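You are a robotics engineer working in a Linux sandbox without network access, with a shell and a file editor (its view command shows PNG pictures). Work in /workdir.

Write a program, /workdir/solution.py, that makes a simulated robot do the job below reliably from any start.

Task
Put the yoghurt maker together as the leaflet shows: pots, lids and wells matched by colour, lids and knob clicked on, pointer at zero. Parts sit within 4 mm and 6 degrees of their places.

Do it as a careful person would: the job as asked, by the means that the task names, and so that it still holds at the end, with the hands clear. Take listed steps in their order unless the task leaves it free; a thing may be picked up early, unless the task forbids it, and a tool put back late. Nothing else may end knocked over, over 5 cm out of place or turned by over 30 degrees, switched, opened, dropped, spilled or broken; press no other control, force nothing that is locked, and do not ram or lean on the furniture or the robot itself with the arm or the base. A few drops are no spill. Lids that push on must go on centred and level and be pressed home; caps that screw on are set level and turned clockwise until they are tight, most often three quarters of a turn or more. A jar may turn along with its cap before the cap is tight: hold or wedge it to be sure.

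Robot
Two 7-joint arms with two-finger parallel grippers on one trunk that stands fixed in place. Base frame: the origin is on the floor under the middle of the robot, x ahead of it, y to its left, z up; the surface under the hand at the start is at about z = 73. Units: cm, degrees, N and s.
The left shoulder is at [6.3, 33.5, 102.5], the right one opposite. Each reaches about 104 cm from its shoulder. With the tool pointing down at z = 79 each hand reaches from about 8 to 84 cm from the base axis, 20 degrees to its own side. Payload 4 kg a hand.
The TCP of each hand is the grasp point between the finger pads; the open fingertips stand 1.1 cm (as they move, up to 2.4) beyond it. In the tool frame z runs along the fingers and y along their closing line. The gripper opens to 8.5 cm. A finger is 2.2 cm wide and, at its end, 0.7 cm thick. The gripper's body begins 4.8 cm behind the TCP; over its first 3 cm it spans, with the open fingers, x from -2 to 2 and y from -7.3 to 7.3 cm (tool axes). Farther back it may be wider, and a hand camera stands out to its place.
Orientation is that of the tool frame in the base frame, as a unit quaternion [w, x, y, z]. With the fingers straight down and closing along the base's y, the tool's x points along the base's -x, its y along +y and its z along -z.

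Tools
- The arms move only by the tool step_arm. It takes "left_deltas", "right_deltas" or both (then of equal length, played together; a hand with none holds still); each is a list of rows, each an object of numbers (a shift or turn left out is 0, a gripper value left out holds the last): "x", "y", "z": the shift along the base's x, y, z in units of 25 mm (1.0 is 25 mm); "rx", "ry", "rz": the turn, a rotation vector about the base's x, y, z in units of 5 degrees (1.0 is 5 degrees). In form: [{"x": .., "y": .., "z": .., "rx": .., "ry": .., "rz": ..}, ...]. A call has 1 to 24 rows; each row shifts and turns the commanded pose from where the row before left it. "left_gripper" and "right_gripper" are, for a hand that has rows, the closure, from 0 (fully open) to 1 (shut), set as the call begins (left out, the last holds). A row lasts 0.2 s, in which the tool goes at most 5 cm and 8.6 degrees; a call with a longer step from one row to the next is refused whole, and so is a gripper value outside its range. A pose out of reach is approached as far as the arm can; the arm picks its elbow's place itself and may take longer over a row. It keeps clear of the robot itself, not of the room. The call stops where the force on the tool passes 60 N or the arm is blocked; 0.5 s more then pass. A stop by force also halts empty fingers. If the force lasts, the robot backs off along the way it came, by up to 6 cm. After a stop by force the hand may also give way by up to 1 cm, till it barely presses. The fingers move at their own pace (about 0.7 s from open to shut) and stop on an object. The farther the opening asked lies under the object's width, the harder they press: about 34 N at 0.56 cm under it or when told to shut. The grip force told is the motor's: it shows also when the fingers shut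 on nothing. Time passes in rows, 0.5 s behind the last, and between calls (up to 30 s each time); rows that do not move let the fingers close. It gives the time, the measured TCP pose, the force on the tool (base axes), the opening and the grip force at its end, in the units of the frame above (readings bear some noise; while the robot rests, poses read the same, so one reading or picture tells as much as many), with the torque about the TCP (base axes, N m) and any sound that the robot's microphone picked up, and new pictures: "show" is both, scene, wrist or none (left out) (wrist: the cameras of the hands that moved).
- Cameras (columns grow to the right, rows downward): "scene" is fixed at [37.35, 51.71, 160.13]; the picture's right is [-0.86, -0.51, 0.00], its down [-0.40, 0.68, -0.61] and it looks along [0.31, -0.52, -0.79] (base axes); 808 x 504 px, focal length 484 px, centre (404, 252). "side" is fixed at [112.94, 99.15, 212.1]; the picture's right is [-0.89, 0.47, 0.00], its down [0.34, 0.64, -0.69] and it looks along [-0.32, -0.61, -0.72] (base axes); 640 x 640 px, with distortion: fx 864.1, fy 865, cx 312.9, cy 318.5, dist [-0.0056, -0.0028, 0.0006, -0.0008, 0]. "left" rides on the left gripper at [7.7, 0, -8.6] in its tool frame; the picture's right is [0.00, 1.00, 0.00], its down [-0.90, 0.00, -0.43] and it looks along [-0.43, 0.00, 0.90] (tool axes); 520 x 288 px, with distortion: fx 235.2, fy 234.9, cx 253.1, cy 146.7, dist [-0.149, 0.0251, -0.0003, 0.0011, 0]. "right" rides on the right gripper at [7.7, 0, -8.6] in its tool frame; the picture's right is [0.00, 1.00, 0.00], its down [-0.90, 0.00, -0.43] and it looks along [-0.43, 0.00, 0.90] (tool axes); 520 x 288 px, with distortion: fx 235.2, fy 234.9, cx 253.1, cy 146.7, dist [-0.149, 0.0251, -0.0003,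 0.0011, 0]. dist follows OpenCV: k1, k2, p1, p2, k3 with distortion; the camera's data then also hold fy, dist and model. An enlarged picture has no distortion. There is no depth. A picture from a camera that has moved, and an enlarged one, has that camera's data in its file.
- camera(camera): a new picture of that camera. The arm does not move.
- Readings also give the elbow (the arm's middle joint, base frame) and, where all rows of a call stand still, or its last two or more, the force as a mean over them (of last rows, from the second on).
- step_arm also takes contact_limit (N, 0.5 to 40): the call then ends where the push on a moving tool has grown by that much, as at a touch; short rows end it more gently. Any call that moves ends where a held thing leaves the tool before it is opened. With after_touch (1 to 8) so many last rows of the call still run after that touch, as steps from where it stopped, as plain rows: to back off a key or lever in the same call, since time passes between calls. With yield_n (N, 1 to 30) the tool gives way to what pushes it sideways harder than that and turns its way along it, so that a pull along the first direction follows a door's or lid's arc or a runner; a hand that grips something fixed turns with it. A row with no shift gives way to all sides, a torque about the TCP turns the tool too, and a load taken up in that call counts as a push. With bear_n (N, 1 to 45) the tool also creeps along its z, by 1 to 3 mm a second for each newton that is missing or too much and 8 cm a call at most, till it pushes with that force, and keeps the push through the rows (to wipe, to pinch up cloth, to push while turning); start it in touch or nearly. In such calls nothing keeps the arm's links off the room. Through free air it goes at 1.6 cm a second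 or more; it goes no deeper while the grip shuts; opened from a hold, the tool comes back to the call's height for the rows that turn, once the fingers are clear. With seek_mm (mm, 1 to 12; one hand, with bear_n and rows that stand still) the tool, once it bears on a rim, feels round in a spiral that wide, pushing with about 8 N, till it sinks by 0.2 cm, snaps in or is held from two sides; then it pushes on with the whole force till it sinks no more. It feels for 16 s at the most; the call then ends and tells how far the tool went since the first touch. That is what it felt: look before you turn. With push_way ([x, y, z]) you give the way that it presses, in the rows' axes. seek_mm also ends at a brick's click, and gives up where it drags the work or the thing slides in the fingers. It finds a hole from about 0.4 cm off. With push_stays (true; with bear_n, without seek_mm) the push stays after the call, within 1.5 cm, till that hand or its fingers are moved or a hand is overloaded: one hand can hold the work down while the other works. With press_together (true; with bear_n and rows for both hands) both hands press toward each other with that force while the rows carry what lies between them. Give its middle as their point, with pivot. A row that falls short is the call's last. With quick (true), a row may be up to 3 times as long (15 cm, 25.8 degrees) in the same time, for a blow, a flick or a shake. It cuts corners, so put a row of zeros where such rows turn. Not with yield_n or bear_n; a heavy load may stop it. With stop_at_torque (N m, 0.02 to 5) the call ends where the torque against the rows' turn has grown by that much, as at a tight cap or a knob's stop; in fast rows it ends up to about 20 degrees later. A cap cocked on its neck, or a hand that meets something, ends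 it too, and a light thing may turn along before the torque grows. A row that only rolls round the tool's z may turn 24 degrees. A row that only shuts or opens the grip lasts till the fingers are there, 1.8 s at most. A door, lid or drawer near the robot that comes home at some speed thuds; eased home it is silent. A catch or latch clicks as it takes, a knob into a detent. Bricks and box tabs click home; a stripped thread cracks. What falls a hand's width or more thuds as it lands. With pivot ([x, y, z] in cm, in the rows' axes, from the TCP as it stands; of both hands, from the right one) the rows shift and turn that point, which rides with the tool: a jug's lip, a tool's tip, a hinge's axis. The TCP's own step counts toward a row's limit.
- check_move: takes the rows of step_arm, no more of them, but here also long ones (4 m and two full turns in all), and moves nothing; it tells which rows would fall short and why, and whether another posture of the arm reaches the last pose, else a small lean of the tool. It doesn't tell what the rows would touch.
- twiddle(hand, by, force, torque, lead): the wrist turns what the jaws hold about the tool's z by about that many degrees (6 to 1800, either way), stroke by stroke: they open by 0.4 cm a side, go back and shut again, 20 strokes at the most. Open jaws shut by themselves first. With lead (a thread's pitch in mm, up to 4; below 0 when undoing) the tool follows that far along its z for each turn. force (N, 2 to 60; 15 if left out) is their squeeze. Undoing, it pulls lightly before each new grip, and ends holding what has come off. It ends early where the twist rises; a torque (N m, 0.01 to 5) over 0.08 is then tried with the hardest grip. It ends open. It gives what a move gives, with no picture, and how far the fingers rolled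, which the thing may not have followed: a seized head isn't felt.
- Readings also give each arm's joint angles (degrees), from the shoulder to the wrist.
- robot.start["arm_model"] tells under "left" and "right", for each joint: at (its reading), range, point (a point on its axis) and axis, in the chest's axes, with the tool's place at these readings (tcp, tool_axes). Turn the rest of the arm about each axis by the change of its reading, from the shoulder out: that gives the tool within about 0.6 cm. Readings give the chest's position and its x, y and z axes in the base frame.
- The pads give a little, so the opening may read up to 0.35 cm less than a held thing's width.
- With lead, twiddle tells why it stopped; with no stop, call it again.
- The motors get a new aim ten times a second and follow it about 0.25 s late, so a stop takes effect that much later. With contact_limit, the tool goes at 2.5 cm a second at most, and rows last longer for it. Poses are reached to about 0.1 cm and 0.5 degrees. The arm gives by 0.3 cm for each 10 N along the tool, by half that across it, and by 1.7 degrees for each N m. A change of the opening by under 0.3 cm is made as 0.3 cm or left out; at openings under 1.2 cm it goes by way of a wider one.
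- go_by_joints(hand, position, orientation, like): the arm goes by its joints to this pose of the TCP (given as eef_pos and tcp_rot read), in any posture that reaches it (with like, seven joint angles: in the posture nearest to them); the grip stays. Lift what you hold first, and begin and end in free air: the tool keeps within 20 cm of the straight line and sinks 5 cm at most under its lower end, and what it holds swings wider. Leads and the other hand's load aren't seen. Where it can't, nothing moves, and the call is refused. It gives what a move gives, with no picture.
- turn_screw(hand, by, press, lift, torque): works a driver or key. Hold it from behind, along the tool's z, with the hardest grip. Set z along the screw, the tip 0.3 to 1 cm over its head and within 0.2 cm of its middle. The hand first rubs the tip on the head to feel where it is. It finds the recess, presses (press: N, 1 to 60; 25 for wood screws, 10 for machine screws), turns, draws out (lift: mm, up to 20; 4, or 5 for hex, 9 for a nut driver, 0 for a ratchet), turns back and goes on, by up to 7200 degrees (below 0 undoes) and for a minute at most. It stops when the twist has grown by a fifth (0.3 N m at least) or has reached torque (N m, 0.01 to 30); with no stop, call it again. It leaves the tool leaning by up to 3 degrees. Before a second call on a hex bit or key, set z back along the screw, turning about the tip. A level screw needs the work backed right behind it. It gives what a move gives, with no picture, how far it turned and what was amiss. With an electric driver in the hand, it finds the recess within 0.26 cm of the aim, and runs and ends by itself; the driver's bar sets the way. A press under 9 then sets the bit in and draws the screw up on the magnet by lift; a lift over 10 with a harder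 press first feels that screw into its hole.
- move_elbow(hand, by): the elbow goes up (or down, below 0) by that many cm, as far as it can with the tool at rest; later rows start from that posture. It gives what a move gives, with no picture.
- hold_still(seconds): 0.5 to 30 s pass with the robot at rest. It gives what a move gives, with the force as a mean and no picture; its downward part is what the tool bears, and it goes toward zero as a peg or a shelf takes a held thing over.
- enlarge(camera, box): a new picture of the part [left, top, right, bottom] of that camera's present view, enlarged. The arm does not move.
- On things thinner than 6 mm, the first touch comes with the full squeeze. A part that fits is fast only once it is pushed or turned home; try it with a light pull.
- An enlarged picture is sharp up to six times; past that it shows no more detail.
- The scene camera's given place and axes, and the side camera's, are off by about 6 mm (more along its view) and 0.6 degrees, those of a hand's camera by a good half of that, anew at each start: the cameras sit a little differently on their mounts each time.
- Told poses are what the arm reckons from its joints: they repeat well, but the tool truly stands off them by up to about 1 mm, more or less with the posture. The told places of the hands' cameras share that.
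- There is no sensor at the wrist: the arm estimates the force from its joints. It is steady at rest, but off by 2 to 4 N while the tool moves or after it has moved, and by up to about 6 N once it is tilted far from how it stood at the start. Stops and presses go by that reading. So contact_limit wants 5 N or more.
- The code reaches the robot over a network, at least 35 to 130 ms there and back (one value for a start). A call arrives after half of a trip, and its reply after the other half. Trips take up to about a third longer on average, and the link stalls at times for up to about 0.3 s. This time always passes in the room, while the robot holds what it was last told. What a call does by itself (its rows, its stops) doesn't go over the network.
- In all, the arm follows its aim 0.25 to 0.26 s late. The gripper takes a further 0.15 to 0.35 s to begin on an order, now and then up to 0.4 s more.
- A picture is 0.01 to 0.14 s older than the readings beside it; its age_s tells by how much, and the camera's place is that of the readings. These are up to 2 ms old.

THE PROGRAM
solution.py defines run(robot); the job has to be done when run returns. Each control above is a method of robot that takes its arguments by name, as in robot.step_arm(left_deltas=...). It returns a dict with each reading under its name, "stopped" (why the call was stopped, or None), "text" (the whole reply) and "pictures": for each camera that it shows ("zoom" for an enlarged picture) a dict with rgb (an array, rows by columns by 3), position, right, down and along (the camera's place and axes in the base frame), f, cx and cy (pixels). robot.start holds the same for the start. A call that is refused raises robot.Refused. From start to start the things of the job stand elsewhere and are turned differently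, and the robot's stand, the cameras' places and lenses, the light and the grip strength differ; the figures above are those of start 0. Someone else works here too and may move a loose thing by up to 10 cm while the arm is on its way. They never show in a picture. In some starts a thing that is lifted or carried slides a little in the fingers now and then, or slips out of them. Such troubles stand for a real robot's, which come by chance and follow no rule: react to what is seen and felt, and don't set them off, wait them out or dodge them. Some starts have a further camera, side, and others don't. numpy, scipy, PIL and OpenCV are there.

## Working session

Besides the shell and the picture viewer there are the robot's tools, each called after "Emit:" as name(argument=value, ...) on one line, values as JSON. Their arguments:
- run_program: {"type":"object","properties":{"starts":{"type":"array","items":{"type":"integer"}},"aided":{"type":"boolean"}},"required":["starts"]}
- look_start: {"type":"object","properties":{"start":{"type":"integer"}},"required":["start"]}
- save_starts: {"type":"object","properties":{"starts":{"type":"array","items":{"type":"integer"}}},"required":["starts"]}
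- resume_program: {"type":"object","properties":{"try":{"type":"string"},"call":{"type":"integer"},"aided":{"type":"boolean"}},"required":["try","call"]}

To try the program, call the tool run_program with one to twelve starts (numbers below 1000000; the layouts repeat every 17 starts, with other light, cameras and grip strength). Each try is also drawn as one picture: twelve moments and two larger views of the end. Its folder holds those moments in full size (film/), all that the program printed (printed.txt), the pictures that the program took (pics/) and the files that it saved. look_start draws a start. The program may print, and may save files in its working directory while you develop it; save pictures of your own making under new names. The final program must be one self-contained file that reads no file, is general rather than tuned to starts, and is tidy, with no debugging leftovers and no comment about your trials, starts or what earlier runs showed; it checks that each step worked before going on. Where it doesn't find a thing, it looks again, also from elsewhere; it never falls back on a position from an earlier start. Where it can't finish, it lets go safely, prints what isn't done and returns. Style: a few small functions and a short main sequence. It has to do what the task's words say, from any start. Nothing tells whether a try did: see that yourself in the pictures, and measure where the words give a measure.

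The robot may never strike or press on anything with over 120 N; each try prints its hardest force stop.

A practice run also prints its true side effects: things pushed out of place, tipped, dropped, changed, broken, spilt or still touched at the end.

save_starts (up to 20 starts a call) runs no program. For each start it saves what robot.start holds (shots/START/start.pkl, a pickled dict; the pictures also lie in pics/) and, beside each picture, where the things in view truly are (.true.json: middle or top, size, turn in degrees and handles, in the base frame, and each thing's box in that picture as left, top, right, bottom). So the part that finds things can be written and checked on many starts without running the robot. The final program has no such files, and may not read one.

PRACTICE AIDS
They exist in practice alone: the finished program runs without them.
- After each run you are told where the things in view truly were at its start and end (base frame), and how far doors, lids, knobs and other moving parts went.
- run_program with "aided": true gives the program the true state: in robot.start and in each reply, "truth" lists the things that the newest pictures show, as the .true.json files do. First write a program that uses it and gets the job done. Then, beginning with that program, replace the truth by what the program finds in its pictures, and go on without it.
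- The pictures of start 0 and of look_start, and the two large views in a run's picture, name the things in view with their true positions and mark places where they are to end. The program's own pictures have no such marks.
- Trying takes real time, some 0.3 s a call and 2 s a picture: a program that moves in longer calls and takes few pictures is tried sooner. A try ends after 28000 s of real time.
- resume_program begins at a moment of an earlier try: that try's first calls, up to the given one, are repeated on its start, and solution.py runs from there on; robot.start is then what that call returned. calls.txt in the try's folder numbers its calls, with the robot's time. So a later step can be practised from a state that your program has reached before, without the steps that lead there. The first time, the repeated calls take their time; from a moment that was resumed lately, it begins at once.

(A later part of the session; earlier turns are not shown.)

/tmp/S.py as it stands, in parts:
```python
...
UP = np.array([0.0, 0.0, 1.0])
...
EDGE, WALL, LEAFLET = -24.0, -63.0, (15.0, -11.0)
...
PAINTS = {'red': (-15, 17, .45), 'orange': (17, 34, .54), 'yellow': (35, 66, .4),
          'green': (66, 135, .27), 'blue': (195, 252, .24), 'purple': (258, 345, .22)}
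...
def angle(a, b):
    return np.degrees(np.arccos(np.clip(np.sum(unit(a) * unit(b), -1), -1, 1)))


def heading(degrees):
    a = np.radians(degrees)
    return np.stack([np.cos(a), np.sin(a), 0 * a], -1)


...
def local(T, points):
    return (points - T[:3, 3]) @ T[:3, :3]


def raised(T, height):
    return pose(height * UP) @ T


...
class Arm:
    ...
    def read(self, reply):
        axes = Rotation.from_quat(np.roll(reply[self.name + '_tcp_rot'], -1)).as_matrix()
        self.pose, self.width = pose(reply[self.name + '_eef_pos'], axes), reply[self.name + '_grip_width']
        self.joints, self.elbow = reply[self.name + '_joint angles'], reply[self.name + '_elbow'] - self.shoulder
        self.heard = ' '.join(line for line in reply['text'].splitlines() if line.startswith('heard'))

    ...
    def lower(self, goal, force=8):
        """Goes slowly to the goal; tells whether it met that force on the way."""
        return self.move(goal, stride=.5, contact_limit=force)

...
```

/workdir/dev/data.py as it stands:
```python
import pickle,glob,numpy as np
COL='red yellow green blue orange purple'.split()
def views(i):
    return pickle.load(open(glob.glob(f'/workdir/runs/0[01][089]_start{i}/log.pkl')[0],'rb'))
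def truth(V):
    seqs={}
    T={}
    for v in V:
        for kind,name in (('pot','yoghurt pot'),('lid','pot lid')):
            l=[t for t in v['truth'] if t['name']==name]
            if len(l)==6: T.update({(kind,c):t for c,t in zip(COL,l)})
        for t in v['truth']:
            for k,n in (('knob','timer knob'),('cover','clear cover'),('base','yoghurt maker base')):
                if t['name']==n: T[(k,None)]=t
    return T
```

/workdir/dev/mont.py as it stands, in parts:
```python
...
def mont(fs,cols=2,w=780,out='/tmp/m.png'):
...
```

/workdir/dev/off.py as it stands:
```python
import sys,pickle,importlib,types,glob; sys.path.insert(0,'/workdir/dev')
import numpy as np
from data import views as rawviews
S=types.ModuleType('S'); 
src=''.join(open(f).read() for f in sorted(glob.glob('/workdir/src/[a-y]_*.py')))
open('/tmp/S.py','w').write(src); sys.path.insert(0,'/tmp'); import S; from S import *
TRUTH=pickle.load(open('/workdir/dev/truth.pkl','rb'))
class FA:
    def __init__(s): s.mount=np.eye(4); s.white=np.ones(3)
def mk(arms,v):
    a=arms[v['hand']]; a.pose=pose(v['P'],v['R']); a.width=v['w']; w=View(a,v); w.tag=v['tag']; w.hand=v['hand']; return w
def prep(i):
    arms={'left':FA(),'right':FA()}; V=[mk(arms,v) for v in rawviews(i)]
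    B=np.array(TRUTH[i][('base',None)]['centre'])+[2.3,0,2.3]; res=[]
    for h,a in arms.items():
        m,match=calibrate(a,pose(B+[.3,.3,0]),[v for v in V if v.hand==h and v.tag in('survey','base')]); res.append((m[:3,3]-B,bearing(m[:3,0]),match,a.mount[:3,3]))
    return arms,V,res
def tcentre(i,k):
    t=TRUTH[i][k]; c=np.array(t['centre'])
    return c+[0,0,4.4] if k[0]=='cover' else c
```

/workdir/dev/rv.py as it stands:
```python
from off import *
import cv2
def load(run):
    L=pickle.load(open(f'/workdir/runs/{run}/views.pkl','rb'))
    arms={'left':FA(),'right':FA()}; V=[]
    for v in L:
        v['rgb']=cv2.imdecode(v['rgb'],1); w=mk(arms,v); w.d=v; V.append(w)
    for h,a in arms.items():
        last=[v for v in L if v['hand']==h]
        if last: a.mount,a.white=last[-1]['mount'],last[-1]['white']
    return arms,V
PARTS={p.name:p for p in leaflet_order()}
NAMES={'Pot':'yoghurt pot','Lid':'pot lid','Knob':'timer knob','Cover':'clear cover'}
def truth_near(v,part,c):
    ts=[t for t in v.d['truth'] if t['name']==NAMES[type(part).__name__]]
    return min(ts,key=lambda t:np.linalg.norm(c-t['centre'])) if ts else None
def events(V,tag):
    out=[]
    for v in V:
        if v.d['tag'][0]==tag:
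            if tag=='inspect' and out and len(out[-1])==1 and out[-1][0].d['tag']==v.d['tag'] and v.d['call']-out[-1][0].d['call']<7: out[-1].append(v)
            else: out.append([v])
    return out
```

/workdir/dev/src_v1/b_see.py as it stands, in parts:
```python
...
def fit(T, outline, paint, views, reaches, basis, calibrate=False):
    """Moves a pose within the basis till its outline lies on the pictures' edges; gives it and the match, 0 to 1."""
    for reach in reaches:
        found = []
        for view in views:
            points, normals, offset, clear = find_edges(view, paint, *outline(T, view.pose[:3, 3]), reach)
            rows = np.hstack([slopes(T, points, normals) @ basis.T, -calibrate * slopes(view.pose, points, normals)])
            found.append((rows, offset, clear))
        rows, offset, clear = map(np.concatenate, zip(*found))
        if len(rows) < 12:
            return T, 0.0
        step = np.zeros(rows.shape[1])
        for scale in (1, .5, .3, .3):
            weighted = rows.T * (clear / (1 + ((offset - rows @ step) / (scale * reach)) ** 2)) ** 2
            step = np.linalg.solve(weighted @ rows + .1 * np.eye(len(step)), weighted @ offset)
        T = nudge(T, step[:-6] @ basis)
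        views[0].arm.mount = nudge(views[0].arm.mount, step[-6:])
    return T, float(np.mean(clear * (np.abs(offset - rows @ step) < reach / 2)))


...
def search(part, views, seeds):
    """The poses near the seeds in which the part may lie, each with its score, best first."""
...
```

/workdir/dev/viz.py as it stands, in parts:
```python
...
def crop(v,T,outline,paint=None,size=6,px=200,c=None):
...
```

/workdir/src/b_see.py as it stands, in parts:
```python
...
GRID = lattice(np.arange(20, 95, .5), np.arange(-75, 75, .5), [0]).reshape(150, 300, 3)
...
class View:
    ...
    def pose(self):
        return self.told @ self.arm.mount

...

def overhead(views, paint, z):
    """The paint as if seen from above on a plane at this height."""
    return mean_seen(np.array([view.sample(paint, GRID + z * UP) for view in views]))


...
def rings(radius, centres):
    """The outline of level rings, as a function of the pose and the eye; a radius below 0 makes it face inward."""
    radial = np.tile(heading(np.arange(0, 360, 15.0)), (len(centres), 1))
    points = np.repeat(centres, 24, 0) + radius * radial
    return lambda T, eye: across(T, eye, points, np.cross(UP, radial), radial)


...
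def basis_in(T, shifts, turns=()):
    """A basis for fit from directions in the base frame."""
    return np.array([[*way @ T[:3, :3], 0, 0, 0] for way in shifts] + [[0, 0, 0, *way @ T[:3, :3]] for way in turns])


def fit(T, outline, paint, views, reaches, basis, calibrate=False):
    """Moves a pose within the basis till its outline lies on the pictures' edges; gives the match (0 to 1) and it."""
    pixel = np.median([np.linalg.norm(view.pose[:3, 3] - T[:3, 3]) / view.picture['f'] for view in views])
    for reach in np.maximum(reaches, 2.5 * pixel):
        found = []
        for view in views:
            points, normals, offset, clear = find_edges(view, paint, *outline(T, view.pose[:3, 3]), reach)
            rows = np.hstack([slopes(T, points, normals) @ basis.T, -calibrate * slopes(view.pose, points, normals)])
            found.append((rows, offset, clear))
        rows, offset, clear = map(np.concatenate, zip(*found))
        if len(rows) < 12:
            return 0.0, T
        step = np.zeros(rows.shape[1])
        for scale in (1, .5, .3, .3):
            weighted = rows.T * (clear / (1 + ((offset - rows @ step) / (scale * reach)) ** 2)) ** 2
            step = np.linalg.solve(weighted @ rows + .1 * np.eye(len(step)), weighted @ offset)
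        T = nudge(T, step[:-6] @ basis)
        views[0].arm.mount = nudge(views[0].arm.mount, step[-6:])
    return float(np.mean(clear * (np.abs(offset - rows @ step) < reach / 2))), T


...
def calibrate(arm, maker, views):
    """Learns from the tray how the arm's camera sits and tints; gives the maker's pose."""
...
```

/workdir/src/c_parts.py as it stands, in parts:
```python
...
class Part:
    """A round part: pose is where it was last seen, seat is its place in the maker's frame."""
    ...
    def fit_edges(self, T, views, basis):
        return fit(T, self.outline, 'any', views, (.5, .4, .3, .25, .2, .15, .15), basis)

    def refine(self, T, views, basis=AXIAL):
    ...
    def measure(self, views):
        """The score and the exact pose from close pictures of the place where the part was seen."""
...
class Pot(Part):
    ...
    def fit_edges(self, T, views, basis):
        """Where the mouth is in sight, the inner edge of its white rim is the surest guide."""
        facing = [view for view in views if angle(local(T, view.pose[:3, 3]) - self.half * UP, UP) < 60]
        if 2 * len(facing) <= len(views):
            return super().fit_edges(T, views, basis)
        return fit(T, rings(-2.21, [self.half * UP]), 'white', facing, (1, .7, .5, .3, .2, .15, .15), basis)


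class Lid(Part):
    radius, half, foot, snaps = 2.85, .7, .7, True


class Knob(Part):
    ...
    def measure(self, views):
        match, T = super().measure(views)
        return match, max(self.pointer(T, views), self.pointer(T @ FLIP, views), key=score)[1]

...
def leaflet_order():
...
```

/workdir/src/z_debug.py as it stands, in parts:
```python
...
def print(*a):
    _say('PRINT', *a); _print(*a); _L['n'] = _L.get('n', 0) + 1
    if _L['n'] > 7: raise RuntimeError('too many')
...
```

```bash
cd /workdir; python - <<'E'
s=open('src/b_see.py').read()
s=s.replace('''    pixel = np.median([np.linalg.norm(view.pose[:3, 3] - T[:3, 3]) / view.picture['f'] for view in views])
    for reach in np.maximum(reaches, 2.5 * pixel):
        found = []
''','''    pixel = np.median([np.linalg.norm(view.pose[:3, 3] - T[:3, 3]) / view.picture['f'] for view in views])
    for reach in np.maximum(reaches, 2.5 * pixel * (not calibrate)):
        found = []
''')
open('src/b_see.py','w').write(s)
E
cd dev; cat > survtest.py <<'E'
from rv import *
import sys
def one(label,views,maker,truth):
    x,y,_=np.moveaxis(local(maker,GRID),-1,0)
    region=(x>EDGE-2)&(np.abs(y)<-WALL)&((x<LEAFLET[0]+3)|(y<0)|(y>30)); row=[]
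    for p in leaflet_order():
        kind=type(p).__name__.lower(); t=truth[(kind,p.paint if p.paint in PAINTS else None)]
        c=np.array(t['centre'])+(4.4*UP if kind=='cover' else 0)
        f=p.search(views,region)
        good=max([(m,angle(T[:3,2],UP),np.linalg.norm(T[:3,3]-c)) for m,T in f if np.linalg.norm(T[:3,3]-c)<2],default=(0,0,0))
        bad=max([(m,T) for m,T in f if np.linalg.norm(T[:3,3]-c)>=2],key=score,default=(0,np.eye(4)))
        near=min(truth,key=lambda k:np.linalg.norm(bad[1][:3,3]-truth[k]['centre'])); nd=np.linalg.norm(bad[1][:3,3]-truth[near]['centre'])
        ALL.append((kind,good[0],bad[0]))
        if good[0]<.3 or bad[0]>.7*good[0] or abs(good[1]-t['tilt'])>15 and kind=='pot':
            row.append(f"{p.name} {good[0]:.2f} t{good[1]:.0f}/{t['tilt']} bad {bad[0]:.2f} {near if nd<4 else np.round(bad[1][:3,3]-maker[:3,3])}")
    print(label,'; '.join(row),flush=True)
ALL=[]
import data
for a in sys.argv[1:]:
    if a.isdigit():
        i=int(a); arms={'left':FA(),'right':FA()}; V=[mk(arms,v) for v in rawviews(i)]
        B=np.array(TRUTH[i][('base',None)]['centre'])+[2.3,0,2.3]
        for h,arm in arms.items(): m=calibrate(arm,pose(B),[v for v in V if v.hand==h and v.tag in('survey','base')])
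        one(a,[v for v in V if v.tag=='survey'],m,TRUTH[i])
    else:
        arms,V=load(a); i=int(a.split('start')[1])%17
        views=[v for v in V if v.d['tag'][0]=='learn_maker' and v.d['target'] is None]
        one(a,views,V[-1].d['maker'],TRUTH[i])
for k in('pot','lid','knob','cover'):
    g=np.array([r[1:] for r in ALL if r[0]==k]); print(k,'true',np.round(np.percentile(g[:,0],[0,10,50]),2),'false',np.round(np.percentile(g[:,1],[50,90,100]),2))
E
export OMP_NUM_THREADS=1; (python survtest.py 0 1 2 3 4 5 6 7 8 015_start17 015_start21 > /tmp/a.txt &  python survtest.py 9 10 11 12 13 14 15 16 015_start25 015_start27 015_start30 > /tmp/b.txt; wait); cat /tmp/a.txt /tmp/b.txt
```

```text
0 
1 blue pot 0.47 t7/0 bad 0.35 ('lid', 'blue')
2 green pot 0.50 t9/0 bad 0.35 ('lid', 'green'); purple pot 0.48 t8/0 bad 0.49 ('lid', 'purple'); knob 0.60 t2/0 bad 0.51 [-23.  19.  -4.]; cover 0.00 t0/0 bad 0.41 [-13. -48.   7.]
3 green pot 0.37 t12/0 bad 0.28 ('lid', 'green'); yellow pot 0.47 t9/0 bad 0.36 ('lid', 'yellow'); red pot 0.38 t6/0 bad 0.28 ('lid', 'red'); orange pot 0.29 t10/0 bad 0.26 ('lid', 'orange'); knob 0.28 t14/0 bad 0.40 [-22.   5.  -7.]
4 yellow pot 0.36 t27/0 bad 0.29 ('lid', 'yellow'); orange pot 0.34 t21/0 bad 0.28 ('lid', 'orange')
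5 
6 green pot 0.66 t6/0 bad 0.49 ('lid', 'green')
7 yellow pot 0.35 t13/0 bad 0.32 ('lid', 'yellow'); orange pot 0.37 t17/0 bad 0.26 ('lid', 'orange'); blue pot 0.43 t6/0 bad 0.35 ('lid', 'blue')
8 yellow pot 0.53 t7/0 bad 0.38 ('lid', 'yellow')
015_start17 yellow lid 0.70 t1/0 bad 0.49 ('pot', 'yellow')
015_start21 green pot 0.34 t8/0 bad 0.24 ('lid', 'green'); yellow pot 0.47 t6/0 bad 0.37 ('lid', 'yellow'); red pot 0.36 t6/0 bad 0.28 ('lid', 'red'); blue pot 0.41 t8/0 bad 0.32 ('lid', 'blue')
pot true [0.29 0.37 0.5 ] false [0.28 0.36 0.49]
lid true [0.5  0.58 0.7 ] false [0.24 0.38 0.49]
knob true [0.28 0.34 0.56] false [0.2  0.4  0.51]
cover true [0.   0.7  0.79] false [0.   0.   0.41]
9 green pot 0.42 t6/0 bad 0.30 ('lid', 'green'); yellow pot 0.37 t8/0 bad 0.29 ('lid', 'yellow'); red pot 0.35 t8/0 bad 0.31 ('lid', 'red'); purple pot 0.40 t9/0 bad 0.39 ('lid', 'purple'); knob 0.00 t0/0 bad 0.26 ('lid', 'purple')
10 
11 red pot 0.37 t10/0 bad 0.38 ('lid', 'red'); orange pot 0.27 t9/0 bad 0.27 ('lid', 'orange'); blue pot 0.35 t10/0 bad 0.27 ('lid', 'blue')
12 red pot 0.43 t6/0 bad 0.35 ('lid', 'red'); orange pot 0.36 t7/0 bad 0.34 ('lid', 'orange')
13 green pot 0.45 t23/20 bad 0.32 ('lid', 'green'); orange pot 0.38 t7/0 bad 0.27 ('lid', 'orange')
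14 
15 green pot 0.46 t8/0 bad 0.43 ('lid', 'green'); yellow pot 0.41 t11/0 bad 0.37 ('lid', 'yellow'); red pot 0.41 t87/90 bad 0.32 ('lid', 'red'); purple pot 0.37 t8/0 bad 0.33 ('lid', 'purple'); orange pot 0.35 t27/0 bad 0.26 ('lid', 'orange')
16 yellow pot 0.45 t6/0 bad 0.37 ('lid', 'yellow'); orange pot 0.41 t8/0 bad 0.31 ('lid', 'orange'); knob 0.43 t69/0 bad 0.39 ('knob', None); cover 0.00 t0/0 bad 0.48 ('pot', 'blue')
015_start25 purple pot 0.38 t89/90 bad 0.27 ('lid', 'purple')
015_start27 yellow pot 0.54 t4/0 bad 0.39 ('lid', 'yellow'); blue pot 0.39 t7/0 bad 0.30 ('lid', 'blue')
015_start30 
pot true [0.27 0.37 0.48] false [0.27 0.36 0.43]
lid true [0.5  0.57 0.69] false [0.23 0.31 0.36]
knob true [0.   0.39 0.53] false [0.22 0.26 0.39]
cover true [0.   0.69 0.84] false [0.   0.   0.48]
```

```bash
cd /workdir; python - <<'E'
s=open('src/b_see.py').read()
s=s.replace('''    pixel = np.median([np.linalg.norm(view.pose[:3, 3] - T[:3, 3]) / view.picture['f'] for view in views])
    for reach in np.maximum(reaches, 2.5 * pixel * (not calibrate)):
''','''    for reach in reaches:
''')
s=s.replace('''def overhead(views''','''def pixel_size(views, T):
    return np.median([np.linalg.norm(view.pose[:3, 3] - T[:3, 3]) / view.picture['f'] for view in views])


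def overhead(views''')
open('src/b_see.py','w').write(s)
s=open('src/c_parts.py').read()
s=s.replace('''        return fit(T, self.outline, 'any', views, (.5, .4, .3, .25, .2, .15, .15), basis)
''','''        reaches = np.maximum([.5, .4, .3, .25, .2, .15, .15], 2.5 * pixel_size(views, T))
        return fit(T, self.outline, 'any', views, reaches, basis)
''')
s=s.replace("if 2 * len(facing) <= len(views):","if len(facing) < len(views) or pixel_size(views, T) > .08:")
s=s.replace("'white', facing, (1","'white', views, (1")
open('src/c_parts.py','w').write(s)
E
cd dev; export OMP_NUM_THREADS=1; (python survtest.py 0 1 2 3 4 5 6 7 8 015_start17 015_start21 > /tmp/a.txt &  python survtest.py 9 10 11 12 13 14 15 16 015_start25 015_start27 015_start30 > /tmp/b.txt; wait); cat /tmp/a.txt /tmp/b.txt; python - <<'E'
from rv import *
arms,V=load('015_start17')
for tag in('learn_maker','inspect','pick','check_grip'):
    print(tag,[ (v.picture['rgb'].shape[:2],round(pixel_size([v],pose(v.d['target'] if v.d['target'] is not None else [60,0,75])),3)) for v in V if v.d['tag'][0]==tag][4:8])
print([(round(pixel_size([v],pose(v.d['target'])),3)) for v in V if v.d['tag'][1]=='cover'])
E
```

```text
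0 
1 yellow pot 0.44 t9/0 bad 0.35 ('lid', 'yellow'); blue pot 0.46 t3/0 bad 0.35 ('lid', 'blue')
2 green pot 0.49 t1/0 bad 0.37 ('lid', 'green'); red pot 0.39 t6/0 bad 0.34 ('lid', 'red'); purple pot 0.40 t6/0 bad 0.49 ('lid', 'purple'); orange pot 0.46 t4/0 bad 0.35 ('lid', 'orange'); blue pot 0.41 t2/0 bad 0.35 ('lid', 'blue'); knob 0.60 t3/0 bad 0.51 [-23.  19.  -4.]; cover 0.00 t0/0 bad 0.31 [-13. -48.   7.]
3 green pot 0.43 t4/0 bad 0.31 ('lid', 'green'); yellow pot 0.47 t9/0 bad 0.37 ('lid', 'yellow'); purple pot 0.40 t2/0 bad 0.28 ('lid', 'purple'); knob 0.27 t78/0 bad 0.40 [-22.   5.  -6.]
4 purple pot 0.36 t4/0 bad 0.26 ('lid', 'purple')
5 
6 green pot 0.57 t0/0 bad 0.48 ('lid', 'green'); yellow pot 0.54 t2/0 bad 0.38 ('lid', 'yellow'); red pot 0.52 t0/0 bad 0.39 ('lid', 'red'); purple pot 0.41 t3/0 bad 0.34 ('lid', 'purple')
7 
8 yellow pot 0.50 t4/0 bad 0.38 ('lid', 'yellow')
015_start17 purple pot 0.51 t1/0 bad 0.37 ('lid', 'purple')
015_start21 
pot true [0.36 0.41 0.48] false [0.31 0.37 0.49]
lid true [0.5  0.58 0.7 ] false [0.24 0.38 0.48]
knob true [0.27 0.34 0.55] false [0.2  0.4  0.51]
cover true [0.   0.56 0.67] false [0.   0.   0.31]
9 green pot 0.45 t1/0 bad 0.35 ('lid', 'green'); yellow pot 0.41 t7/0 bad 0.34 ('lid', 'yellow'); purple pot 0.32 t9/0 bad 0.39 ('lid', 'purple'); blue pot 0.36 t4/0 bad 0.36 ('lid', 'blue'); knob 0.00 t0/0 bad 0.26 ('lid', 'purple')
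10 
11 green pot 0.38 t3/0 bad 0.27 ('lid', 'green'); red pot 0.41 t4/0 bad 0.38 ('lid', 'red'); purple pot 0.35 t9/0 bad 0.27 ('lid', 'purple'); orange pot 0.36 t3/0 bad 0.31 ('lid', 'orange')
12 red pot 0.37 t0/0 bad 0.35 ('lid', 'red'); orange pot 0.45 t3/0 bad 0.34 ('lid', 'orange')
13 green pot 0.45 t23/20 bad 0.32 ('lid', 'green')
14 yellow pot 0.50 t3/0 bad 0.37 ('lid', 'yellow'); orange pot 0.49 t2/0 bad 0.36 ('lid', 'orange')
15 green pot 0.44 t1/0 bad 0.44 ('lid', 'green'); red pot 0.41 t87/90 bad 0.32 ('lid', 'red'); purple pot 0.46 t2/0 bad 0.33 ('lid', 'purple'); blue pot 0.55 t4/0 bad 0.41 ('lid', 'blue')
16 green pot 0.47 t4/0 bad 0.33 [-12. -28.   0.]; yellow pot 0.39 t2/0 bad 0.36 ('lid', 'yellow'); purple pot 0.39 t7/0 bad 0.32 ('lid', 'purple'); knob 0.44 t69/0 bad 0.43 ('knob', None); cover 0.00 t0/0 bad 0.41 ('pot', 'blue')
015_start25 yellow pot 0.40 t8/0 bad 0.31 ('lid', 'yellow'); purple pot 0.38 t89/90 bad 0.27 ('lid', 'purple'); orange pot 0.54 t4/0 bad 0.38 ('lid', 'orange')
015_start27 orange pot 0.53 t4/0 bad 0.38 ('lid', 'orange'); blue pot 0.45 t8/0 bad 0.34 ('lid', 'blue')
015_start30 blue pot 0.39 t5/0 bad 0.33 ('lid', 'blue')
pot true [0.32 0.39 0.46] false [0.31 0.38 0.44]
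lid true [0.5  0.57 0.69] false [0.23 0.31 0.36]
knob true [0.   0.41 0.54] false [0.21 0.26 0.43]
cover true [0.   0.55 0.67] false [0.   0.   0.41]
learn_maker [((288, 520), np.float64(0.169)), ((288, 520), np.float64(0.183)), ((289, 520), np.float64(0.075)), ((289, 520), np.float64(0.075))]
inspect [((289, 520), np.float64(0.046)), ((289, 520), np.float64(0.046)), ((289, 520), np.float64(0.046)), ((289, 520), np.float64(0.046))]
pick [((289, 520), np.float64(0.043)), ((289, 520), np.float64(0.04)), ((289, 520), np.float64(0.041)), ((289, 520), np.float64(0.043))]
check_grip [((289, 520), np.float64(0.037)), ((289, 520), np.float64(0.039)), ((289, 520), np.float64(0.039)), ((289, 520), np.float64(0.039))]
[np.float64(0.114), np.float64(0.115), np.float64(0.033), np.float64(0.031), np.float64(0.03), np.float64(0.115), np.float64(0.115)]
```

```bash
cd /workdir/dev; cat > t2.py <<'E'
from rv import *; from viz import *
RUNS=['015_start17','015_start21','015_start25','015_start27','015_start30','014_start3']
D={r:load(r) for r in RUNS}
R=collections.defaultdict(list)
for run,(arms,V) in D.items():
    for ev in events(V,'pick'):
        v=ev[0]; n=v.d['tag'][1]; p=PARTS[n]; T0=v.d['poses'][n]; b=basis_in(T0,np.eye(3)[:2])
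        e,T=p.fit_edges(T0,[v],b)
        c=T[:3,3]-4.4*UP*(n=='cover'); t=truth_near(v,p,c); err=c-t['centre']; err0=T0[:3,3]-4.4*UP*(n=='cover')-t['centre']
        if np.linalg.norm(err0)>2: print('absent',run,v.d['call'],n,round(e,2)); continue
        neg=[]
        for d in (1.2,2,4,8):
            for a in range(0,360,90):
                Tn=pose(d*heading(a))@T0; en,Tq=p.fit_edges(Tn,[v],b); neg.append(en if np.linalg.norm((Tq-T)[:3,3])>.4 and np.linalg.norm((Tq-Tn)[:3,3])<1 else 0)
        k=type(p).__name__+('L' if abs(T0[2,2])<.7 else '')
        R[k].append((e,max(neg[:4]),max(neg[4:8]),max(neg[8:]),np.linalg.norm(err0[:2]),np.linalg.norm(err[:2]),np.linalg.norm((T-T0)[:2,3])))
for k,r in R.items():
    r=np.array(r); print(k,len(r),'true',np.round(np.percentile(r[:,0],[0,10,50]),2),'neg max',np.round(r[:,1:4].max(0),2),'err prior/hover/shift mean',np.round(r[:,4:].mean(0),2),'max',np.round(r[:,4:].max(0),2))
print()
for run,(arms,V) in D.items():
    row=[]
    for ev in events(V,'inspect'):
        n=ev[0].d['tag'][1]
        if len(ev)==2 and n!='cover':
            p=PARTS[n]; p.pose=ev[0].d['poses'][n]; m,T=p.measure(ev); t=truth_near(ev[0],p,T[:3,3]); err=T[:3,3]-t['centre']
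            row.append((type(p).__name__,m))
            if m<.42 or np.abs(err).max()>.33 or abs(angle(T[:3,2],UP)-t['tilt'])>3: print('  ',run,ev[0].d['call'],n,round(m,2),np.round(err,2),round(float(angle(T[:3,2],UP))),t['tilt'])
    print(run,{k:round(min(m for a,m in row if a==k),2) for k in set(a for a,_ in row)})
E
OMP_NUM_THREADS=1 python t2.py
```

```text
absent 015_start21 126 red pot 0.09
absent 015_start27 356 orange pot 0.05
absent 015_start27 396 orange pot 0.06
absent 015_start27 438 orange pot 0.08
absent 015_start27 479 orange pot 0.08
absent 015_start27 552 orange pot 0.09
absent 014_start3 639 cover 0.25
Pot 46 true [0.15 0.23 0.68] neg max [0.35 0.41 0.25] err prior/hover/shift mean [0.16 0.21 0.13] max [0.29 1.02 0.99]
PotL 5 true [0.2  0.28 0.48] neg max [0.46 0.46 0.36] err prior/hover/shift mean [0.23 0.34 0.21] max [0.3  0.91 0.67]
Lid 24 true [0.52 0.68 0.82] neg max [0.33 0.19 0.88] err prior/hover/shift mean [0.15 0.14 0.07] max [0.27 0.26 0.17]
Knob 7 true [0.48 0.54 0.65] neg max [0.35 0.28 0.34] err prior/hover/shift mean [0.15 0.16 0.06] max [0.21 0.19 0.16]
Cover 2 true [0.79 0.8  0.83] neg max [0.23 0.23 0.29] err prior/hover/shift mean [0.17 0.2  0.07] max [0.25 0.24 0.08]

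015_start17 {'Lid': np.float64(0.59), 'Knob': np.float64(0.57), 'Pot': np.float64(0.51)}
015_start21 {'Lid': np.float64(0.47), 'Knob': np.float64(0.48), 'Pot': np.float64(0.56)}
   015_start25 316 purple pot 0.41 [-0.24 -0.03 -0.22] 89 90
   015_start25 377 purple pot 0.36 [-0.19  0.06  0.1 ] 179 180
015_start25 {'Lid': np.float64(0.57), 'Pot': np.float64(0.36)}
   015_start27 227 red lid 0.64 [ 0.02  0.11 -0.17] 0 10
   015_start27 318 orange pot 0.32 [ 5.82 13.85 -3.79] 151 0
   015_start27 350 orange pot 0.26 [ 6.99 13.83 -3.74] 48 0
   015_start27 390 orange pot 0.33 [ 5.9  13.56 -4.45] 166 0
   015_start27 432 orange pot 0.3 [ 7.   14.22 -3.76] 47 0
   015_start27 472 orange pot 0.21 [ 4.26 15.06 -3.37] 43 0
   015_start27 513 orange pot 0.32 [ 4.76 15.23 -4.67] 167 0
   015_start27 545 orange pot 0.25 [ 6.02 14.55 -3.46] 40 0
015_start27 {'Lid': np.float64(0.64), 'Pot': np.float64(0.21)}
015_start30 {'Pot': np.float64(0.78)}
   014_start3 400 knob 0.39 [-0.04  0.04  0.  ] 0 0
014_start3 {'Lid': np.float64(0.5), 'Knob': np.float64(0.39), 'Pot': np.float64(0.6)}
```

```bash
cd /workdir/dev; cat > t2.py <<'E'
from rv import *; from viz import *
RUNS=['015_start17','015_start21','015_start25','015_start27','015_start30','014_start3']
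D={r:load(r) for r in RUNS}; ims=[]
for run,(arms,V) in D.items():
    for ev in events(V,'pick'):
        v=ev[0]; n=v.d['tag'][1]; p=PARTS[n]; T0=v.d['poses'][n]; b=basis_in(T0,np.eye(3)[:2])
        if 'pot' not in n: continue
        e,T=p.fit_edges(T0,[v],b)
        t=truth_near(v,p,T[:3,3]); err0=T0[:3,3]-t['centre']
        if np.linalg.norm(err0)>2: continue
        if e<.5 or np.linalg.norm((T-T0)[:3,3])>.3:
            print(run,v.d['call'],n,round(e,2),np.round((T-T0)[:2,3],2),'z err',round(err0[2],2),'tilt',round(float(angle(T0[:3,2],UP))),t['tilt'],'facing',round(float(angle(local(T0, v.pose[:3, 3]) - 3.4 * UP, UP))))
            ims.append(crop(v,T0,rings(-2.21,[3.4*UP]) if T0[2,2]>.7 else p.outline,size=5.5,px=250))
mont(ims[:18],6,250)
E
OMP_NUM_THREADS=1 python t2.py
```

```text
015_start17 129 green pot 0.33 [ 0.56 -0.45] z err 0.0 tilt 0 0 facing 8
015_start21 54 green pot 0.45 [-0.03  0.07] z err 0.0 tilt 0 0 facing 14
015_start25 54 green pot 0.48 [0.08 0.09] z err -0.02 tilt 90 90 facing 87
015_start25 77 green pot 0.2 [-0.67 -0.03] z err -0.04 tilt 92 90 facing 44
015_start25 322 purple pot 0.4 [ 0.07 -0.03] z err -0.24 tilt 91 90 facing 90
015_start25 383 purple pot 0.42 [ 0.02 -0.05] z err 0.04 tilt 179 180 facing 145
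015_start27 54 green pot 0.18 [-0.66  0.74] z err 0.0 tilt 0 0 facing 8
015_start27 125 red pot 0.3 [ 0.45 -0.36] z err 0.0 tilt 0 0 facing 8
015_start30 54 green pot 0.33 [ 0.05 -0.12] z err -0.27 tilt 22 20 facing 8
015_start30 91 green pot 0.23 [ 0.13 -0.04] z err -0.24 tilt 23 20 facing 8
015_start30 128 green pot 0.23 [ 0.11 -0.2 ] z err -0.25 tilt 23 20 facing 8
015_start30 165 green pot 0.26 [ 0.1 -0.2] z err -0.28 tilt 23 20 facing 8
015_start30 203 green pot 0.15 [0.14 0.29] z err -0.22 tilt 23 20 facing 8
015_start30 240 green pot 0.22 [ 0.05 -0.21] z err -0.22 tilt 23 20 facing 8
015_start30 277 green pot 0.23 [ 0.07 -0.2 ] z err -0.28 tilt 23 20 facing 8
015_start30 316 green pot 0.5 [-0.03 -0.03] z err -0.3 tilt 23 20 facing 15
```

View /tmp/m.png

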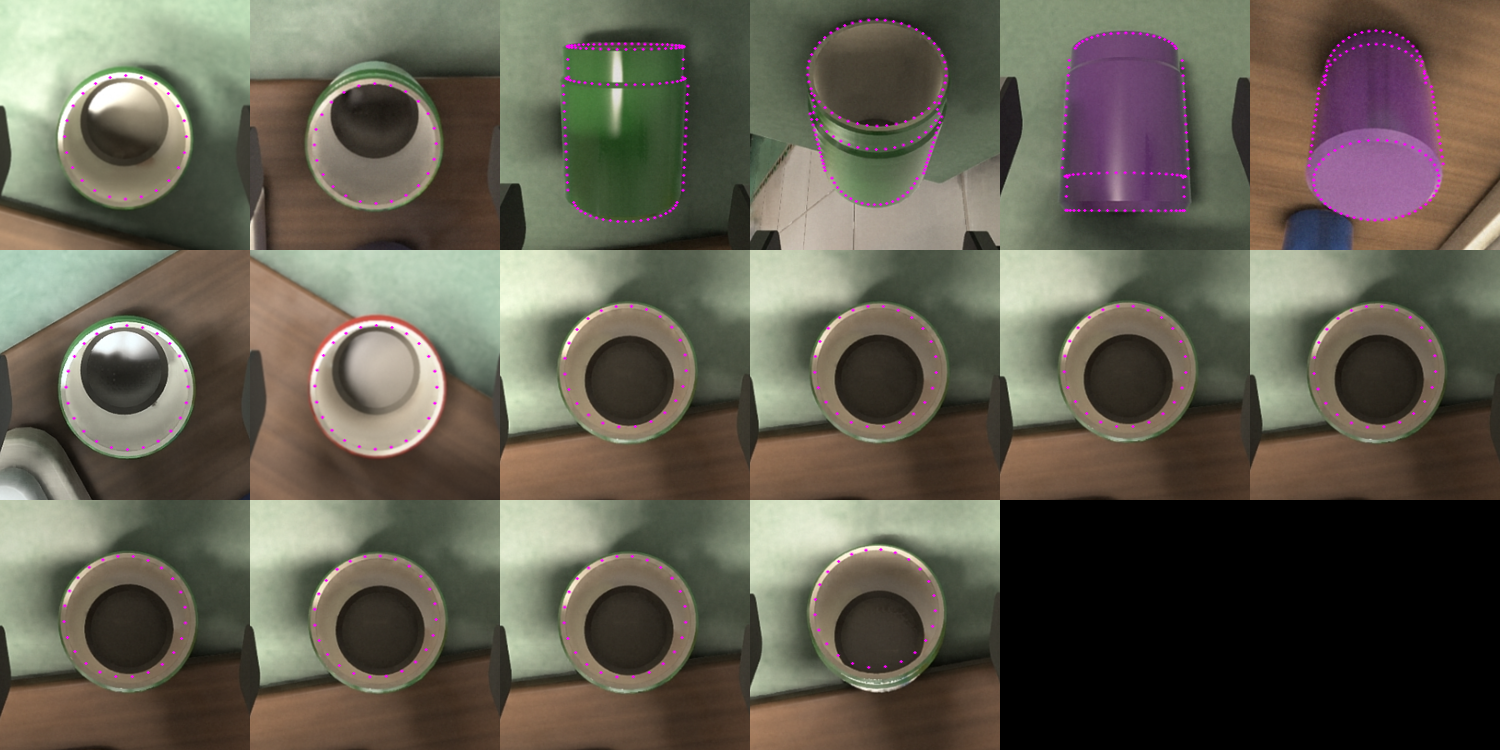

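```bash
cd /workdir; python - <<'E'
s=open('src/c_parts.py').read()
a=s.index("        facing = [view for view in views if angle(local(T, view.pose[:3, 3]) - self.half"); b=s.index("class Lid")
s=s[:a]+'''        found = [super().fit_edges(T, views, basis)]
        if pixel_size(views, T) < .08 and all(angle(local(T, view.pose[:3, 3]), UP) < 55 for view in views):
            rim = rings(-2.21, [self.half * UP])
            found.append(fit(T, rim, 'white', views, (1, .7, .5, .3, .2, .15, .15), basis))
        return max(found, key=score)


'''+s[b:]
open('src/c_parts.py','w').write(s)
E
cd dev; cat > t2.py <<'E'
from rv import *; from viz import *
RUNS=['015_start17','015_start21','015_start25','015_start27','015_start30','014_start3']
D={r:load(r) for r in RUNS}
for name,f in (('fit_edges',lambda p,T,v,b:p.fit_edges(T,[v],b)),('general',lambda p,T,v,b:Part.fit_edges(p,T,[v],b)),('short',lambda p,T,v,b:fit(T,p.outline,'any',[v],(.3,.25,.2),b))):
  R=collections.defaultdict(list); print(name)
  for run,(arms,V) in D.items():
    for ev in events(V,'pick'):
        v=ev[0]; n=v.d['tag'][1]; p=PARTS[n]; T0=v.d['poses'][n]; b=basis_in(T0,np.eye(3)[:2])
        e,T=f(p,T0,v,b)
        c=T[:3,3]-4.4*UP*(n=='cover'); t=truth_near(v,p,c); err=c-t['centre']; err0=T0[:3,3]-4.4*UP*(n=='cover')-t['centre']
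        if np.linalg.norm(err0)>2: print(' absent',n,round(e,2),end=''); continue
        neg=[]
        for d in (1.2,2,4,6):
            for a in range(0,360,90):
                Tn=pose(d*heading(a))@T0; en,Tq=f(p,Tn,v,b); neg.append(en if np.linalg.norm((Tq-Tn)[:3,3])<.6 else 0)
        k=type(p).__name__+('L' if abs(T0[2,2])<.7 else '')
        R[k].append((e,np.mean(neg[:4]),np.mean(neg[4:8]),np.mean(neg[8:]),np.linalg.norm(err0[:2]),np.linalg.norm(err[:2]),np.linalg.norm((T-T0)[:2,3])))
  print()
  for k,r in R.items():
    r=np.array(r); print(k,len(r),'true',np.round(np.percentile(r[:,0],[0,10,50]),2),'neg',np.round(r[:,1:4].mean(0),2),np.round(r[:,1:4].max(0),2),'err prior/hover/shift mean',np.round(r[:,4:].mean(0),2),'max',np.round(r[:,4:].max(0),2))
E
OMP_NUM_THREADS=1 python t2.py
```

```text
fit_edges
 absent red pot 0.12 absent orange pot 0.25 absent orange pot 0.33 absent orange pot 0.27 absent orange pot 0.19 absent orange pot 0.35 absent cover 0.25
Pot 46 true [0.42 0.59 0.71] neg [0.04 0.08 0.07] [0.27 0.18 0.16] err prior/hover/shift mean [0.16 0.14 0.09] max [0.29 0.34 0.45]
PotL 5 true [0.4  0.43 0.62] neg [0.1  0.1  0.07] [0.19 0.18 0.09] err prior/hover/shift mean [0.23 0.2  0.09] max [0.3  0.27 0.12]
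Lid 24 true [0.52 0.68 0.82] neg [0.01 0.06 0.09] [0.08 0.12 0.14] err prior/hover/shift mean [0.15 0.14 0.07] max [0.27 0.26 0.17]
Knob 7 true [0.48 0.54 0.65] neg [0.19 0.14 0.11] [0.26 0.18 0.17] err prior/hover/shift mean [0.15 0.16 0.06] max [0.21 0.19 0.16]
Cover 2 true [0.79 0.8  0.83] neg [0.04 0.1  0.06] [0.06 0.11 0.07] err prior/hover/shift mean [0.17 0.2  0.07] max [0.25 0.24 0.08]
general
 absent red pot 0.12 absent orange pot 0.25 absent orange pot 0.33 absent orange pot 0.27 absent orange pot 0.19 absent orange pot 0.35 absent cover 0.25
Pot 46 true [0.41 0.49 0.6 ] neg [0.1  0.11 0.08] [0.3  0.22 0.16] err prior/hover/shift mean [0.16 0.19 0.16] max [0.29 0.52 0.54]
PotL 5 true [0.4  0.43 0.62] neg [0.1  0.1  0.07] [0.19 0.18 0.1 ] err prior/hover/shift mean [0.23 0.2  0.09] max [0.3  0.27 0.12]
Lid 24 true [0.52 0.68 0.82] neg [0.01 0.06 0.09] [0.08 0.12 0.14] err prior/hover/shift mean [0.15 0.14 0.07] max [0.27 0.26 0.17]
Knob 7 true [0.48 0.54 0.65] neg [0.19 0.14 0.11] [0.26 0.18 0.17] err prior/hover/shift mean [0.15 0.16 0.06] max [0.21 0.19 0.16]
Cover 2 true [0.79 0.8  0.83] neg [0.04 0.1  0.06] [0.06 0.11 0.07] err prior/hover/shift mean [0.17 0.2  0.07] max [0.25 0.24 0.08]
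short
 absent red pot 0.2 absent orange pot 0.29 absent orange pot 0.37 absent orange pot 0.34 absent orange pot 0.2 absent orange pot 0.4 absent cover 0.23
Pot 46 true [0.49 0.57 0.64] neg [0.29 0.2  0.15] [0.39 0.28 0.2 ] err prior/hover/shift mean [0.16 0.15 0.1 ] max [0.29 0.35 0.24]
PotL 5 true [0.54 0.54 0.72] neg [0.26 0.17 0.14] [0.32 0.24 0.21] err prior/hover/shift mean [0.23 0.21 0.08] max [0.3  0.27 0.12]
Lid 24 true [0.62 0.73 0.84] neg [0.1  0.12 0.13] [0.24 0.15 0.17] err prior/hover/shift mean [0.15 0.14 0.07] max [0.27 0.26 0.16]
Knob 7 true [0.6  0.62 0.71] neg [0.24 0.19 0.16] [0.33 0.27 0.23] err prior/hover/shift mean [0.15 0.17 0.06] max [0.21 0.19 0.16]
Cover 2 true [0.8  0.8  0.82] neg [0.09 0.12 0.13] [0.13 0.14 0.14] err prior/hover/shift mean [0.17 0.2  0.07] max [0.25 0.24 0.08]
```

```bash
cd /workdir/dev; cat > t2.py <<'E'
from rv import *; from viz import *
RUNS=['015_start17','015_start21','015_start25','015_start27','015_start30']
D={r:load(r) for r in RUNS}; ims=[]; rows=[]
for run,(arms,V) in D.items():
    g=None
    for v in V:
        if v.d['tag'][0]=='gripped': g=v
        if v.d['tag'][0]=='check_grip':
            n=v.d['tag'][1]; p=PARTS[n]; tool=pose(v.d['P'],v.d['R']); T0=tool@v.d['held']; gt=pose(g.d['P'],g.d['R'])
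            k=4.4*UP*(n=='cover'); t=truth_near(v,p,T0[:3,3]); t0=truth_near(g,p,(gt@g.d['held'])[:3,3])
            slide=tool[:3,:3]@(local(tool,t['centre']+k)-local(gt,t0['centre']+k)); need=t['centre'][2]+k[2]-T0[2,3]
            b=basis_in(T0,[UP])
            c=[p.fit_edges(raised(T0,-d),[v],b) for d in (0,.5,1)]
            still=fit(T0,p.outline,'any',[v],(.15,.15),b)
            e,T=max(c,key=score); dz=(T-T0)[2,3]
            rows.append((dz-need,need))
            if abs(dz-need)>.2 or np.abs(slide).max()>.2 or abs(angle(T0[:3,2],UP)-t['tilt'])>2.5:
                print(run,v.d['call'],n,'slide',np.round(slide,2),'need',round(need,2),'tilt',t['tilt'],round(float(angle(T0[:3,2],UP))),'est',round(dz,2),round(e,2),'still',round(still[0],2)); ims.append(crop(v,T0,p.outline,size=p.radius+2,px=250))
print(len(rows),np.round(np.std(rows,0),2))
mont(ims[:18],6,250)
E
OMP_NUM_THREADS=1 python t2.py
```

```text
015_start17 135 green pot slide [ 0.05 -0.03 -0.35] need -0.35 tilt 1 0 est -0.21 0.9 still 0.9
015_start17 161 yellow pot slide [-0.09 -0.12  0.07] need 0.04 tilt 90 90 est 0.27 0.62 still 0.62
015_start17 794 cover slide [-0.08 -0.06 -0.02] need 0.15 tilt 0 0 est -0.17 0.47 still 0.47
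015_start21 83 green pot slide [-0.03  0.01 -0.03] need -0.04 tilt 5 0 est 0.08 0.44 still 0.43
015_start21 107 yellow pot slide [-0.02 -0.11 -0.  ] need 0.0 tilt 0 0 est 0.25 0.47 still 0.33
015_start21 208 red pot slide [-0.1  -0.01  0.01] need 0.01 tilt 0 0 est -0.24 0.61 still 0.6
015_start21 260 green lid slide [-0.02 -0.07  0.04] need 0.04 tilt 0 0 est -0.18 0.56 still 0.61
015_start21 299 yellow lid slide [0.01 0.09 0.01] need 0.01 tilt 0 0 est 0.28 0.54 still 0.57
015_start21 439 purple lid slide [-0.04  0.06  0.03] need 0.03 tilt 0 1 est 0.28 0.46 still 0.4
015_start21 487 orange lid slide [-0.07  0.2   0.  ] need 0.29 tilt 8 0 est -0.63 0.4 still 0.42
015_start21 554 knob slide [0.09 0.21 0.12] need 0.16 tilt 7 0 est 0.15 0.45 still 0.26
015_start21 628 cover slide [-0.08 -0.02 -0.05] need 0.23 tilt 0 1 est 0.01 0.55 still 0.55
015_start25 84 green pot slide [ 0.    0.13 -0.02] need 0.27 tilt 1 0 est -0.43 0.82 still 0.63
015_start25 154 red pot slide [ 0.05 -0.02  0.03] need 0.03 tilt 1 1 est -0.54 0.51 still 0.47
015_start25 257 red lid slide [0.04 0.05 0.31] need 0.31 tilt 0 0 est 0.27 0.56 still 0.58
015_start25 329 purple pot slide [-0.08 -0.05  0.04] need -0.16 tilt 177 0 est -0.18 0.53 still 0.47
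015_start27 85 yellow pot slide [-0.07 -0.05 -0.01] need -0.01 tilt 1 0 est 0.55 0.62 still 0.52
015_start27 107 yellow pot slide [ 0.05 -0.03 -0.01] need 0.09 tilt 2 0 est 0.73 0.84 still 0.47
015_start27 131 red pot slide [ 0.1  -0.03 -0.03] need -0.03 tilt 1 0 est -0.24 0.83 still 0.62
015_start27 156 green lid slide [0.   0.01 0.06] need 0.06 tilt 0 0 est -0.24 0.8 still 0.8
56 [0.24 0.11]
```

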